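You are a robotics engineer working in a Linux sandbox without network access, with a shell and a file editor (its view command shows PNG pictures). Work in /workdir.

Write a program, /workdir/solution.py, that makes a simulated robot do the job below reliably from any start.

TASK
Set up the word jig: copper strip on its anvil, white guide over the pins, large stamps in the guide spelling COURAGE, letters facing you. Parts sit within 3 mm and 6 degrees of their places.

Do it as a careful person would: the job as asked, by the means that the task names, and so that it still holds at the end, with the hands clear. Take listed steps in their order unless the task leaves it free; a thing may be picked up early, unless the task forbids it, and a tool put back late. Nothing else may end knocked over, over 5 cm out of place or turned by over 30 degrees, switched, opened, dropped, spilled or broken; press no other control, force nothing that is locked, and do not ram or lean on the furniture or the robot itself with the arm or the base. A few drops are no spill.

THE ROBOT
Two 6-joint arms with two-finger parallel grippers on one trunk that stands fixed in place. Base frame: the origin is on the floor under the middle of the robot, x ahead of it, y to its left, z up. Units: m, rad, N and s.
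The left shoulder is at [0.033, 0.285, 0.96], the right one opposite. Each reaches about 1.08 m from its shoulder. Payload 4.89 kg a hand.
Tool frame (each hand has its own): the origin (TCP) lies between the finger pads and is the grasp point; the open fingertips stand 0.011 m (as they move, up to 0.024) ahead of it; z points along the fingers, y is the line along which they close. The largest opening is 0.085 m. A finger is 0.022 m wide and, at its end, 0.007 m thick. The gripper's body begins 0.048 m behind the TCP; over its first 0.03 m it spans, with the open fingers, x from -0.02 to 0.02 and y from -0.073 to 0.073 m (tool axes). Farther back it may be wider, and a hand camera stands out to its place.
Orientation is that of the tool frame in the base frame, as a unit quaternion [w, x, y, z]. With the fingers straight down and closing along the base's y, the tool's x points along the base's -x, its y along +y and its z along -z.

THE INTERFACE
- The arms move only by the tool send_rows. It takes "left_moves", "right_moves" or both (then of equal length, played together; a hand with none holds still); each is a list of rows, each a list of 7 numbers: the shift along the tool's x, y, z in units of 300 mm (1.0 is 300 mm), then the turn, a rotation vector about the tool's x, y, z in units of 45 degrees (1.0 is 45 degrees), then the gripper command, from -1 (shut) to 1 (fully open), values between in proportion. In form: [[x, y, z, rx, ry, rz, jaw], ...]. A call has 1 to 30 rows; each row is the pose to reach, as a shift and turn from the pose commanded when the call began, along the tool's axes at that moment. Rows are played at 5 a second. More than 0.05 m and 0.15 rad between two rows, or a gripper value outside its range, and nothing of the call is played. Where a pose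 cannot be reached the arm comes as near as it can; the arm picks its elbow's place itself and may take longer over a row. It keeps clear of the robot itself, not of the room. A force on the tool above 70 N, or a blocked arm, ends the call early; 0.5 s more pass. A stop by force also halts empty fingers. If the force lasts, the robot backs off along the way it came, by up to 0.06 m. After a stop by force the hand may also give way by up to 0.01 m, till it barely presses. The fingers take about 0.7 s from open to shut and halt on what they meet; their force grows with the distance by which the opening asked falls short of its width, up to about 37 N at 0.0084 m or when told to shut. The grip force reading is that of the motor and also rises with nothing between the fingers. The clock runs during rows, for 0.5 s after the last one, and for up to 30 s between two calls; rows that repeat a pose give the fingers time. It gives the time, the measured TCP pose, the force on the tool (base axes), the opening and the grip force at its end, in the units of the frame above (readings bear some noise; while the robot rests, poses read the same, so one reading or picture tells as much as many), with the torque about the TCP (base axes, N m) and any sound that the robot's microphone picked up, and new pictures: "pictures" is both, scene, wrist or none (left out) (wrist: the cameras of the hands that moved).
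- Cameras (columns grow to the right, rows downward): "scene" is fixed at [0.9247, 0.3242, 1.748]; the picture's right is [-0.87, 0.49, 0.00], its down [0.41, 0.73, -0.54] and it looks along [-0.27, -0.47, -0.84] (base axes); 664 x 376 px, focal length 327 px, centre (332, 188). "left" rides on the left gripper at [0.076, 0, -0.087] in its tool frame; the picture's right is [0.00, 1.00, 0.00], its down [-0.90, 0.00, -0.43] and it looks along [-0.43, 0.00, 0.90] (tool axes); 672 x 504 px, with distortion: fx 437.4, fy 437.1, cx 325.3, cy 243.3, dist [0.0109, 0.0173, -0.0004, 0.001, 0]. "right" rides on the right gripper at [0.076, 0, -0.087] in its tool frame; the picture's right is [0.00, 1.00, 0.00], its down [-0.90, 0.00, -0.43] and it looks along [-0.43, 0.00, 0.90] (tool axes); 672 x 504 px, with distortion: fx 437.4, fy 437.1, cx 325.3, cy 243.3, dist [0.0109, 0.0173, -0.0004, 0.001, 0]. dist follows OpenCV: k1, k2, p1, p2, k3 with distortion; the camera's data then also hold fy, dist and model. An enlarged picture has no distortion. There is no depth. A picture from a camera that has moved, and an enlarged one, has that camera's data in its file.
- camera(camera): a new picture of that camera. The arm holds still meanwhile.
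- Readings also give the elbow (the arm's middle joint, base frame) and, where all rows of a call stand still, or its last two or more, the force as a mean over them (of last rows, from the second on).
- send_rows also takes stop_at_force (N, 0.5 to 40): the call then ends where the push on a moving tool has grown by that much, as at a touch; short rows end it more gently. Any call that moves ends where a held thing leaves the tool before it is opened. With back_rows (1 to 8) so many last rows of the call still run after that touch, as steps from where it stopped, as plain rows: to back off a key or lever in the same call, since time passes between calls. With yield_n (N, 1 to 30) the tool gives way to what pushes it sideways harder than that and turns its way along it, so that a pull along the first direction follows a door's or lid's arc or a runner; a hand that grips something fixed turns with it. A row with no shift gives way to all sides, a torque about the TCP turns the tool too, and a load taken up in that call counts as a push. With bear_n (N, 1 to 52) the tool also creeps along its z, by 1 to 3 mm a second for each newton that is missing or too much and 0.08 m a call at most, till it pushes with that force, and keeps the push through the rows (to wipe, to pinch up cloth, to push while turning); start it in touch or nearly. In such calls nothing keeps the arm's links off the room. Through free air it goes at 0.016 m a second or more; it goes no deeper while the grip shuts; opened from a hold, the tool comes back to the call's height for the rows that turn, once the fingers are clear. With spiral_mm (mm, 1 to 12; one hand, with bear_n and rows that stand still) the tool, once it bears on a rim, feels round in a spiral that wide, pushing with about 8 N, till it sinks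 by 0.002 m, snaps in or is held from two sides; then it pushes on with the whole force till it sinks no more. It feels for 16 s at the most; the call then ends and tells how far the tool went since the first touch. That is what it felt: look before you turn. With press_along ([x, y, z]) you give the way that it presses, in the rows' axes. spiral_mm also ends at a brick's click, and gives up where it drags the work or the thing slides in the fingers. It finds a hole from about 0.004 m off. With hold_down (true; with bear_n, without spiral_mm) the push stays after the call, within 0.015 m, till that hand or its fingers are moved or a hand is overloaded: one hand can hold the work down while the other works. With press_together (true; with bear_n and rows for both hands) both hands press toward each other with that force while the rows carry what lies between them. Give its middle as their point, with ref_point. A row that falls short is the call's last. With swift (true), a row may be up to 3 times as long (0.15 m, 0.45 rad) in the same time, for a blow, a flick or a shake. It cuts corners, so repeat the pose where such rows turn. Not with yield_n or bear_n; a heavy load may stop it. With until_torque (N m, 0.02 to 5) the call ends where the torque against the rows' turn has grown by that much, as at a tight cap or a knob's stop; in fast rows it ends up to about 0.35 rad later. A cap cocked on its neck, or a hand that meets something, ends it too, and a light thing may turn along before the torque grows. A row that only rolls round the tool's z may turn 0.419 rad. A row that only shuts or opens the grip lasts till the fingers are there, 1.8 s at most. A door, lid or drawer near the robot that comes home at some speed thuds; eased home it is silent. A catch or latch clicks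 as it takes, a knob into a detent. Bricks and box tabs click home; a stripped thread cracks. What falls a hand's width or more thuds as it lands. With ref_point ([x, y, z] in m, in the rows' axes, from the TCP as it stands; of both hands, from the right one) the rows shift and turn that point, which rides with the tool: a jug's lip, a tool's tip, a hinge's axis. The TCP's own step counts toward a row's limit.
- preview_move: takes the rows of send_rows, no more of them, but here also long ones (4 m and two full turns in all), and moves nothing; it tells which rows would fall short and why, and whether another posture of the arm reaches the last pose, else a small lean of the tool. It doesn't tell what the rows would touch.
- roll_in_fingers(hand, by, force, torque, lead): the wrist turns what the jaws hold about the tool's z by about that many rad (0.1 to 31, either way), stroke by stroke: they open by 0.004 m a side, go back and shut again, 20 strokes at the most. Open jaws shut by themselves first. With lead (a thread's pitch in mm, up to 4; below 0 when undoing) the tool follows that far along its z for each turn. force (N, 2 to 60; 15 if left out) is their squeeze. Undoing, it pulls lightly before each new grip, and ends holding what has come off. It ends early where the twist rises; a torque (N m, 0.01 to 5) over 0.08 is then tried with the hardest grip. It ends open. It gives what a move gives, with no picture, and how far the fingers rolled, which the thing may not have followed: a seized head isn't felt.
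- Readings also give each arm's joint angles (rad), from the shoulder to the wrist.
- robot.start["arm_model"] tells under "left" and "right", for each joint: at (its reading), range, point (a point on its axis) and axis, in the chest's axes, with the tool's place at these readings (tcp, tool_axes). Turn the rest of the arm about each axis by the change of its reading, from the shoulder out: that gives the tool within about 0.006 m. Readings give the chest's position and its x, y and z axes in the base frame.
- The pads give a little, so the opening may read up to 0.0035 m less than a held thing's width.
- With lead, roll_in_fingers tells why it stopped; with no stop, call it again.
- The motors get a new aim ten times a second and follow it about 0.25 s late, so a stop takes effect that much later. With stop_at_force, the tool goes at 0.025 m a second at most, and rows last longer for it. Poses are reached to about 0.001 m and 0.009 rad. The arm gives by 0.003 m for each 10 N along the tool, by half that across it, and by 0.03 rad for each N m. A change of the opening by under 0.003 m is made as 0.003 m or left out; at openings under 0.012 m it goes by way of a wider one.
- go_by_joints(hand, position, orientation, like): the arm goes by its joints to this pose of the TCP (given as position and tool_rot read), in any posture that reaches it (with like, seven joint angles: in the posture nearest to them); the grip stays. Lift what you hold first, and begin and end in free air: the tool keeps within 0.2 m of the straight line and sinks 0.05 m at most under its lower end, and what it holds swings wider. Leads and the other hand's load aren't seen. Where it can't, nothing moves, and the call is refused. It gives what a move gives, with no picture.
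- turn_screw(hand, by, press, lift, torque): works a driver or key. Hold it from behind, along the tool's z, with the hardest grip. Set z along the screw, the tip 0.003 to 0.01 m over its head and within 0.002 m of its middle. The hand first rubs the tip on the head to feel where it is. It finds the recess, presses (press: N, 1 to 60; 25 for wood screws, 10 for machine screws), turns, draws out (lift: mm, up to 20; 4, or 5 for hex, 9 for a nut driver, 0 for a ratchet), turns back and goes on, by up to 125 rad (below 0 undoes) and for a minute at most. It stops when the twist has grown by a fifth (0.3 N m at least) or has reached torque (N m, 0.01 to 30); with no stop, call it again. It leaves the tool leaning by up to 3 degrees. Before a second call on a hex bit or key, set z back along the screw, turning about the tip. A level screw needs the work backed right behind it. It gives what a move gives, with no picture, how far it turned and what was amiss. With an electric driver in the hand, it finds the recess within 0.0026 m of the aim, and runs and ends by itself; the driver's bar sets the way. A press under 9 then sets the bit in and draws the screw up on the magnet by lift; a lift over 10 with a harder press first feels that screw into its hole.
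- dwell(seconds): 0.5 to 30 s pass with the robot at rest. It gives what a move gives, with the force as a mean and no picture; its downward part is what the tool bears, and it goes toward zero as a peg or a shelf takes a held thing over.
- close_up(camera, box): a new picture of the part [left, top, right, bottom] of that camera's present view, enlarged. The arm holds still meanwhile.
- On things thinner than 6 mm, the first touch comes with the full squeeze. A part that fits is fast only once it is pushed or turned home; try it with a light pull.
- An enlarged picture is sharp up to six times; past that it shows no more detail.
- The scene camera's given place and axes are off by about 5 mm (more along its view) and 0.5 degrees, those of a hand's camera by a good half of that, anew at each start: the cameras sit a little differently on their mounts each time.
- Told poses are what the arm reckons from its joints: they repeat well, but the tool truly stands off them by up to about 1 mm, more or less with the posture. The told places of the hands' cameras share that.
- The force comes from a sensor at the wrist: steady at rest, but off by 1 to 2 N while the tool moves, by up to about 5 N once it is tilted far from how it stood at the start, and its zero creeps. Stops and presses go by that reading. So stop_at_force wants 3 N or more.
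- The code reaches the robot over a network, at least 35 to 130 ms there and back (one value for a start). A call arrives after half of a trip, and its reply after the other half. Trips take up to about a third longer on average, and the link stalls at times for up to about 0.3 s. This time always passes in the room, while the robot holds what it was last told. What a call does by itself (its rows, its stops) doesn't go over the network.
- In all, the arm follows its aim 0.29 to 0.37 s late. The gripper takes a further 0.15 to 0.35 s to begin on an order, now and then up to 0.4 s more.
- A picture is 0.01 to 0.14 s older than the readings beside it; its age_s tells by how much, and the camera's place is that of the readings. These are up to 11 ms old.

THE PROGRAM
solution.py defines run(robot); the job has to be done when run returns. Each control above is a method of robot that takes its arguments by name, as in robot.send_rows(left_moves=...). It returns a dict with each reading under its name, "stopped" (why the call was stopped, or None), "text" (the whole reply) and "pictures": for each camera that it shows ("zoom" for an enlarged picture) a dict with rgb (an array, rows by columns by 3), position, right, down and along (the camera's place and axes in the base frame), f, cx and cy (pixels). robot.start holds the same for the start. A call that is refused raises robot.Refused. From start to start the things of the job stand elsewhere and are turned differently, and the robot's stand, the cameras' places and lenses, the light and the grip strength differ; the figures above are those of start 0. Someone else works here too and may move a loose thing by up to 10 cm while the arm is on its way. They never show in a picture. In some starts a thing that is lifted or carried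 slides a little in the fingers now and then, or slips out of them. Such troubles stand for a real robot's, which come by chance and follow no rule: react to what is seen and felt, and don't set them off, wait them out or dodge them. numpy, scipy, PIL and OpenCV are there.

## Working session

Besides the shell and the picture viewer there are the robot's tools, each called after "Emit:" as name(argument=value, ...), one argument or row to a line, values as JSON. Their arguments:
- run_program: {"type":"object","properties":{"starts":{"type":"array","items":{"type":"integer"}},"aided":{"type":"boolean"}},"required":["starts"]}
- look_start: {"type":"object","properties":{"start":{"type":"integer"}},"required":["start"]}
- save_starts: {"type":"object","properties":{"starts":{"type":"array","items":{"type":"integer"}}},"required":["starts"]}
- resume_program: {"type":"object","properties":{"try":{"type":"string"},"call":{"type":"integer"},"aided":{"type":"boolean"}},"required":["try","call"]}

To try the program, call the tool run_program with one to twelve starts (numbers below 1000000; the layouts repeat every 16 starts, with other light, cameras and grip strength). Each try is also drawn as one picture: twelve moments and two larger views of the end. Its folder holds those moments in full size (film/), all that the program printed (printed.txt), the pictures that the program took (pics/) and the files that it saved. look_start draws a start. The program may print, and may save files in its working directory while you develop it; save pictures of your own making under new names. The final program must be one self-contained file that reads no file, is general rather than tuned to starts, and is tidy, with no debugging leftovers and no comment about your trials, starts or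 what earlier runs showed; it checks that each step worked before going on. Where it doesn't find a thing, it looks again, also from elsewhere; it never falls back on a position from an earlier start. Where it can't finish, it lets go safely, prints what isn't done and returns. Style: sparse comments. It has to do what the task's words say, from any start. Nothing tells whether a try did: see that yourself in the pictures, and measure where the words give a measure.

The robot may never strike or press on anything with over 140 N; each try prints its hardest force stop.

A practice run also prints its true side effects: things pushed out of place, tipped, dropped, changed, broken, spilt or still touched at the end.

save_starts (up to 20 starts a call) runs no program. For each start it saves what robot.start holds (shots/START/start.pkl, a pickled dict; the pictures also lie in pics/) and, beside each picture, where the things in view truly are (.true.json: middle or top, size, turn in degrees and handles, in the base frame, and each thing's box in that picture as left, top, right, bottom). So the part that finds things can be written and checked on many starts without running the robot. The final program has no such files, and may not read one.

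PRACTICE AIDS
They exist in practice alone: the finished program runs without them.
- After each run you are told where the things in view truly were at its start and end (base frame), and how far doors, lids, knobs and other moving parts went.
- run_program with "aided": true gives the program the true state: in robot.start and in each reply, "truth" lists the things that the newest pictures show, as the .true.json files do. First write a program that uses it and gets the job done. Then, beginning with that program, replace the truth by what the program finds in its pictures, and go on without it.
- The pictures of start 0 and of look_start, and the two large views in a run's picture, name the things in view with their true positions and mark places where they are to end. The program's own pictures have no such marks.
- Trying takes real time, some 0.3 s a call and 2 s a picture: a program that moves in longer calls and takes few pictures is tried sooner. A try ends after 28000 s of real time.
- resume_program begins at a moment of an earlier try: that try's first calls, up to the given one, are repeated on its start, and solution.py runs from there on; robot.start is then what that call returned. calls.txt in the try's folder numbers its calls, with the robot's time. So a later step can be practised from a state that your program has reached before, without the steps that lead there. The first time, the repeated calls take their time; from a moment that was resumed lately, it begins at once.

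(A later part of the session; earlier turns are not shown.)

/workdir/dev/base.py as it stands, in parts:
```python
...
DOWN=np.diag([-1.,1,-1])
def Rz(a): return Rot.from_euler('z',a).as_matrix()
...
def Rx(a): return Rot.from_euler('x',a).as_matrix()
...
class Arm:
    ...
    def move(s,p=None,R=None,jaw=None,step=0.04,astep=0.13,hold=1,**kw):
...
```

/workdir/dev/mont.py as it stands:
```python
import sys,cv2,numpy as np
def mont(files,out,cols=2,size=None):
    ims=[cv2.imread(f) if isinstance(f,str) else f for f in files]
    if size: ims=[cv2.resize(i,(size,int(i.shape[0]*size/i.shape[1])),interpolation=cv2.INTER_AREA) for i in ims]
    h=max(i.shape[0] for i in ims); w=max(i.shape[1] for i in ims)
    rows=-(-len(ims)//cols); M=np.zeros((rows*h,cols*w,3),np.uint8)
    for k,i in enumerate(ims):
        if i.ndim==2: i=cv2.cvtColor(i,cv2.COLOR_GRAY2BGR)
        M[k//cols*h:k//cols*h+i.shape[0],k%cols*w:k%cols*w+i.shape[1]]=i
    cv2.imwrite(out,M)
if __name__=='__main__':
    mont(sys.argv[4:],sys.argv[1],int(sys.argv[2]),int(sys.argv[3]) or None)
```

```bash
cd /workdir; head -24 runs/005_start8/printed.txt | cut -c1-200; cat > dev/show.py <<'EOF'
import sys; sys.path.insert(0,'dev')
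import pickle,numpy as np,cv2
from mont import mont
out=pickle.load(open(sys.argv[1],'rb'))
def ann(z,t):
    im=z['rgb'][...,::-1].copy(); cv2.putText(im,t,(5,25),0,0.7,(0,255,0),2); return im
ims=[]
for i,r in enumerate(out):
    k=[k for k in r['pictures']][0]
    ims.append(ann(r['pictures'][k],f"{len(ims)} {i} {r['tag']}"))
    for z in r['zooms']: ims.append(ann(z,f"{len(ims)} {i} zoom"))
print(len(ims))
mont([ims[int(i)] for i in sys.argv[4:]],sys.argv[2],2,int(sys.argv[3]) or None)
EOF
python3 dev/show.py runs/005_start8/out.pkl tmp/a.png 0 0 1 3 4 5 7;python3 dev/show.py runs/005_start8/out.pkl tmp/b.png 0 8 10 11 15 22 23
```

```text
at strip [ 0.6897 -0.1587  0.8416] [0.6 0.2 0.7] [-0.02, 0.09, 0.01] 0.0348 0.1 None 9.4 []
grip [ 0.6897 -0.1587  0.8416] [0.6 0.3 0.9] [-0.01, 0.1, 0.02] 0.0124 37.8 None 11.5 []
lift [ 0.6902 -0.1578  0.9221] [ 0.4  0.2 -0.1] [-0.03, 0.06, 0.0] 0.0124 37.5 None 12.8 []
down [0.6945 0.0501 0.8579] [ 0.8 -0.5  0.9] [0.03, 0.11, 0.01] 0.0124 37.3 stopped in row 7 (right hand): the force on the tool changed by as much as was asked; the commanded pose now lies on the row
at guide [0.7945 0.0563 0.8407] [ 0.5 -1.   0.6] [0.16, 0.08, -0.02] 0.0503 0.0 None 33.6 []
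grip [0.7943 0.0561 0.8411] [ 0.1 -0.6  0.4] [0.0, 0.07, -0.04] 0.0299 37.5 None 35.7 []
lift [0.7954 0.0566 0.9194] [ 0.5 -1.1 -1.5] [0.15, 0.08, -0.01] 0.0299 37.6 None 37.0 []
down [0.6951 0.0558 0.9049] [ 0.  -0.6 -0.9] [0.12, 0.01, 0.0] 0.0299 38.2 None 41.1 []
down [0.6948 0.0566 0.899 ] [ 0.1 -0.9 -0.9] [0.14, 0.03, 0.0] 0.0299 37.4 None 42.6 []
down [0.6945 0.0562 0.8899] [-0.2 -0.8 -0.7] [0.14, -0.01, 0.02] 0.0299 37.2 None 44.2 []
down [0.6951 0.0562 0.8793] [ 0.1 -1.2 -1. ] [0.18, 0.02, 0.01] 0.0299 38.1 None 45.9 []
down [0.6951 0.0557 0.8771] [ 0.4 -1.  -0.2] [0.06, 0.03, 0.02] 0.0299 38.1 stopped in row 4 (left hand): the force on the tool changed by as much as was asked; the commanded pose now lies on the row'
grip C [0.7797 0.2753 0.8947] [ 0.3 -1.3  0.7] [0.21, 0.08, 0.0] 0.01 37.2 None 59.1 []
lift [0.78   0.2754 0.934 ] [ 0.5 -1.2 -0.7] [0.15, 0.07, -0.03] 0.01 37.6 None 60.8 []
down 26.7 [0.6946 0.1028 0.9507] [0.5 1.4 1.1] [0.39, 0.06, 0.0] 0.01 37.7 None 67.7 []
down 20.6 [0.6951 0.1026 0.9446] [-0.4  2.8  2.5] [0.45, 0.05, 0.01] 0.01 38.0 None 69.2 []
down 6.3 [0.6951 0.1028 0.9303] [ 0.7  2.9 -1.2] [0.25, 0.01, 0.08] 0.01 37.8 stopped in row 8 (left hand): the force on the tool changed by as much as was asked; the commanded pose now lies on the ro
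grip O [ 0.7803 -0.1536  0.8944] [ 0.  -0.5 -0.8] [0.11, 0.01, 0.01] 0.01 38.0 None 87.3 []
lift [ 0.7803 -0.1534  0.9341] [-0.1 -0.7 -2.4] [0.22, -0.01, -0.02] 0.01 38.2 None 89.0 []
down 25.7 [0.6945 0.0723 0.9497] [-0.3  0.2 -1.3] [0.04, -0.05, 0.0] 0.01 37.7 None 96.3 []
down 19.9 [0.6952 0.0728 0.9439] [-0.2 -0.3 -1.3] [0.11, -0.05, 0.0] 0.01 37.5 None 97.6 []
down -0.1 [0.6949 0.073  0.9239] [0.7 0.6 2.8] [0.2, -0.09, -0.03] 0.01 37.6 None 100.0 []
grip U [ 0.7798 -0.2175  0.8937] [ 0.2 -0.3 -1.2] [0.15, 0.03, 0.03] 0.01 38.0 None 112.5 []
lift [ 0.7797 -0.218   0.9344] [ 0.1 -0.1 -2.1] [0.11, 0.01, 0.0] 0.01 37.5 None 114.4 []
28
28
```

View /workdir/tmp/a.png

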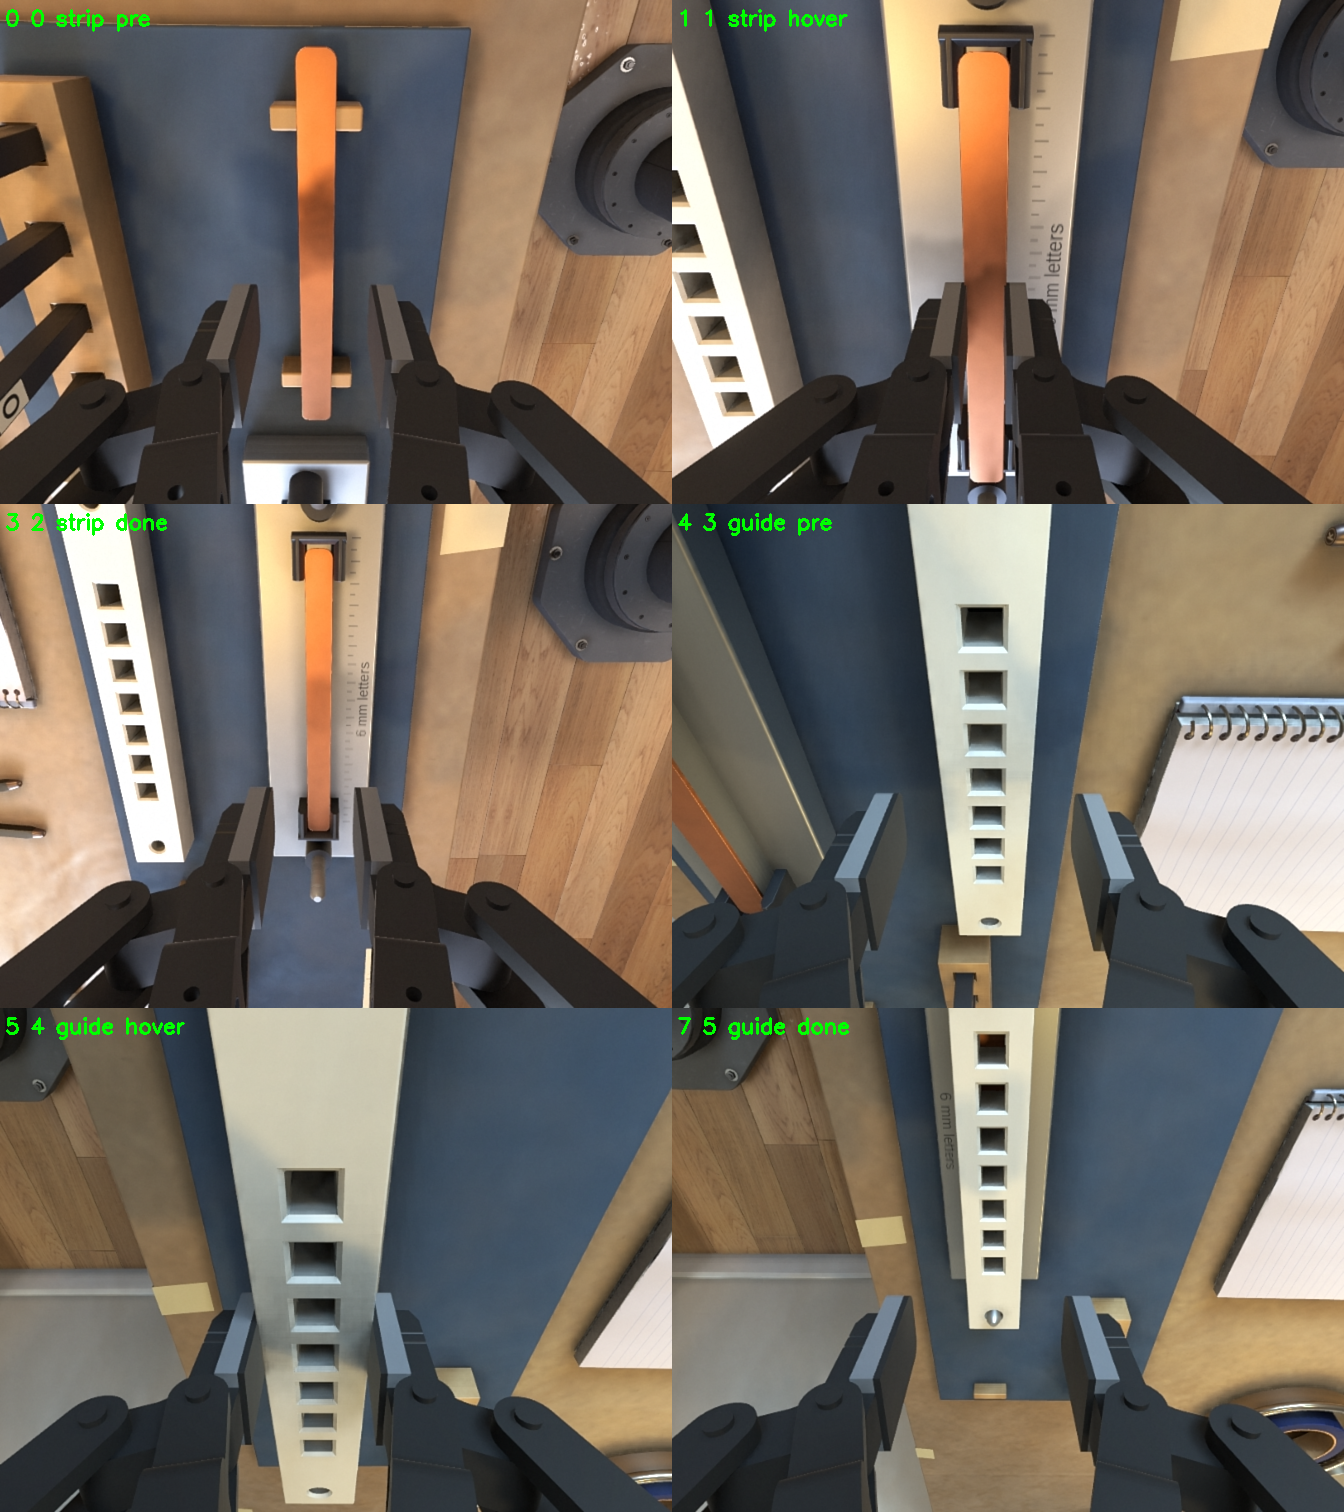

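View /workdir/tmp/b.png

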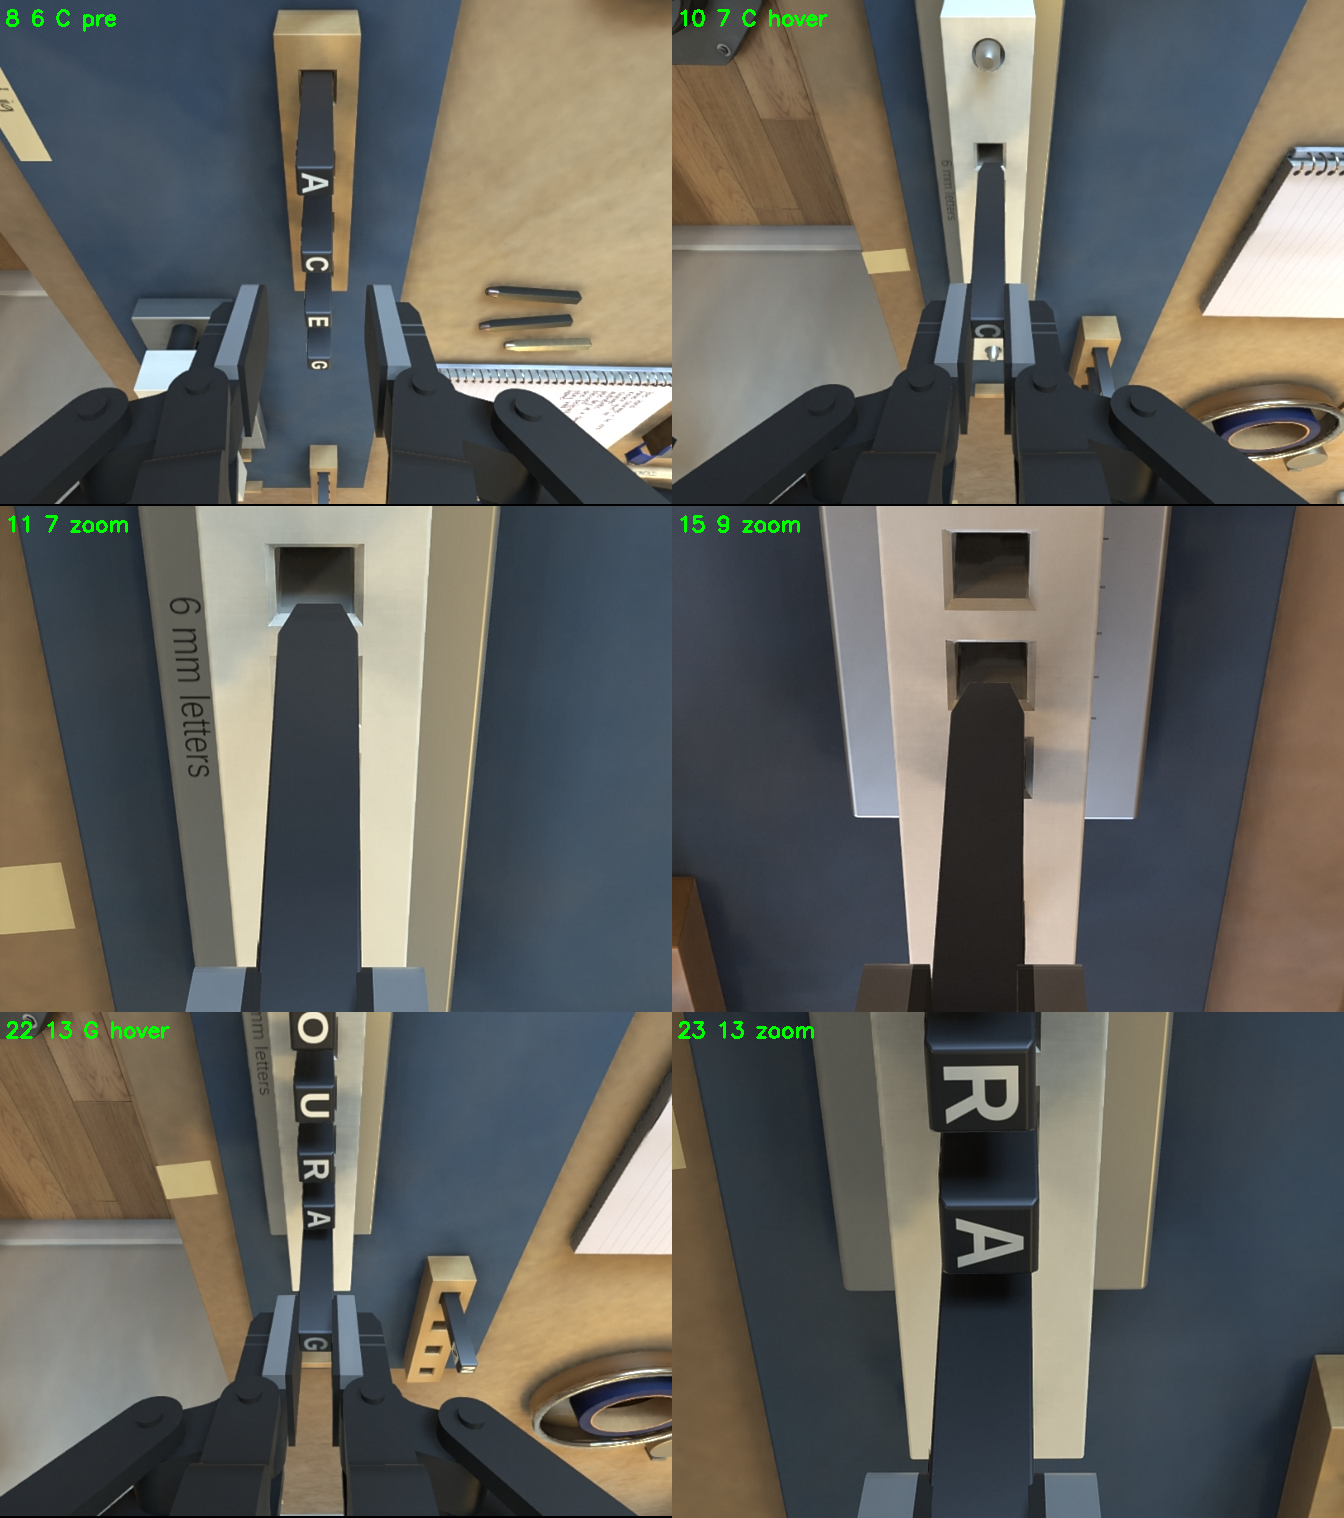

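```bash
cd /workdir; cat dev/base.py > solution.py; cat >> solution.py <<'EOF'
def tip(w): return 0.011+np.sqrt(0.0575**2-(0.037-(0.085-w)/2)**2)-0.044
def jaw(w): return w/0.0425-1
def run(robot):
    T={'t':robot.start['truth']}
    g=lambda n:[o for o in T['t'] if o['name']==n]
    S=np.array(g('copper strip')[0]['centre']); J=np.array([S[0]+0.005,S[1]+0.208,0]); G=np.array(g('stamp guide')[0]['centre'])
    A={'right':Arm(robot,'right'),'left':Arm(robot,'left')}
    out=[]
    def log(a,t):
        if a.last['stopped'] and 'as was asked' not in a.last['stopped']: print('   STOP',t,a.last['stopped'])
    def snap(a,tag,name,expect):
        r=dict(robot.camera(camera=a.side)); r['tag']=tag; r['p']=a.p; r['R']=a.R; r['w']=a.w; r['zooms']=[]; out.append(r)
        T['t']=r['truth']; c=g(name)
        if not c: print(tag,'not seen',a.w); return None
        o=min(c,key=lambda o:np.linalg.norm(np.array(o['centre'])-expect))
        d=(np.array(o['centre'])-expect)*1000
        if np.abs(d).max()>1.6 or o['tilt'] or abs(o['yaw']+90)>1: print('!!',tag,d.round(1),o['yaw'],o['tilt'],a.w,a.last['time'])
        return o
    def pose(side,lean):
        sg=1 if side=='left' else -1
        return Rx(-sg*np.radians(lean))@Rz(-sg*np.pi/2)@DOWN
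    def park(a): 
        a.move([a.p[0],a.p[1],max(a.p[2],1.0)]); a.move([0.55,0.45*(1 if a.side=='left' else -1),1.08])
    up=lambda h:np.array([0,0,h])
    try:
        park(A['left'])
        a=A['right']; R=pose('right',0)
        p=S+up(tip(0.013)-0.005)
        a.move(p+up(0.12),R,jaw(0.035)); a.move(p+up(0.03),R); o=snap(a,'strip pre','copper strip',S)
        if np.linalg.norm(np.array(o['centre'])-S)>0.003: return
        a.move(p,R,step=0.01,stop_at_force=10); log(a,'at strip')
        a.move(jaw=-1,hold=4); log(a,'grip')
        a.move(p+up(0.08),R); log(a,'lift')
        p=np.array([J[0],J[1],0.838+tip(0.013)-0.005])
        a.move(p+up(0.06),R); log(a,'carry'); a.move(p+up(0.012),R); snap(a,'strip hover','copper strip',J+up(0.85))
        if a.w<0.005: return
        a.move(p-up(0.003),R,step=0.003,stop_at_force=5); log(a,'down')
        a.move(jaw=jaw(0.025),hold=4); a.move(p+up(0.1),R)
        side='right' if G[1]<0.01 else 'left'
        if side=='left': park(a)
        a=A[side]; R=pose(side,15)
        p=np.array([G[0],G[1],0.809+0.008])-R[:,2]*tip(0.03)
        a.move(p+up(0.12),R,jaw(0.05)); a.move(p+up(0.03),R); o=snap(a,'guide pre','stamp guide',G)
        if np.linalg.norm(np.array(o['centre'])-G)>0.003: return
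        a.move(p,R,step=0.01,stop_at_force=10); log(a,'at guide')
        a.move(jaw=-1,hold=4); log(a,'grip')
        a.move(p+up(0.08),R); log(a,'lift')
        p=np.array([J[0],J[1],0.844+0.008])-R[:,2]*tip(0.03)
        a.move(p+up(0.045),R); log(a,'carry'); a.move(p+up(0.036),R); snap(a,'guide hover','stamp guide',J+up(0.892))
        if a.w<0.005: return
        a.move(p-up(0.003),R,step=0.003,stop_at_force=8); log(a,'down')
        if a.p[2]-p[2]>0.005: print('guide stuck'); return
        a.move(jaw=jaw(0.045),hold=4); a.move(p+up(0.1),R)
        rack={'U':-0.256,'R':-0.224,'O':-0.192,'G':0.16,'E':0.192,'C':0.224,'A':0.256}
        for i,ch in enumerate('COURAGE'):
            side='left' if rack[ch]>0 else 'right'
            if a.side!=side: park(a)
            a=A[side]; R=pose(side,20)
            ty=-0.003 if side=='right' else -0.007
            off=np.array([0,ty,-0.013])-R[:,2]*tip(0.01)
            c=np.array([J[0]+0.085,J[1]+rack[ch],0.8465]); p=c+up(0.0375)+off
            a.move([a.p[0],a.p[1],max(a.p[2],0.97)]); a.move(p+up(0.07),R,jaw(0.03)); a.move(p+up(0.025),R)
            snap(a,ch+' pre','large letter stamp',c)
            a.move(p,R,step=0.01)
            a.move(jaw=-1,hold=4); log(a,'grip '+ch)
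            a.move(p+up(0.04),R,step=0.01); log(a,'lift '+ch)
            p2=np.array([J[0],J[1]+(3-i)*0.018,0.914])+off
            a.move(p+up(0.085),R); log(a,'carry1 '+ch); a.move(p2+up(0.055)+[0.03,0,0],R); log(a,'carry2 '+ch); a.move(p2+up(0.035),R); log(a,'carry3 '+ch)
            snap(a,ch+' hover','large letter stamp',a.p-off-up(0.0375))
            if a.w<0.005: continue
            a.move(p2-up(0.003),R,step=0.003,stop_at_force=10); log(a,'down '+ch)
            if a.p[2]-p2[2]>0.004: print(ch,'stopped at',(a.p-p2)[2])
            if a.p[2]-p2[2]>0.02: return
            a.move(jaw=jaw(0.022),hold=4); a.move(p2+up(0.04),R)
    finally:
        pickle.dump(out,open('out.pkl','wb'))
EOF
```

```text
(no output)
```

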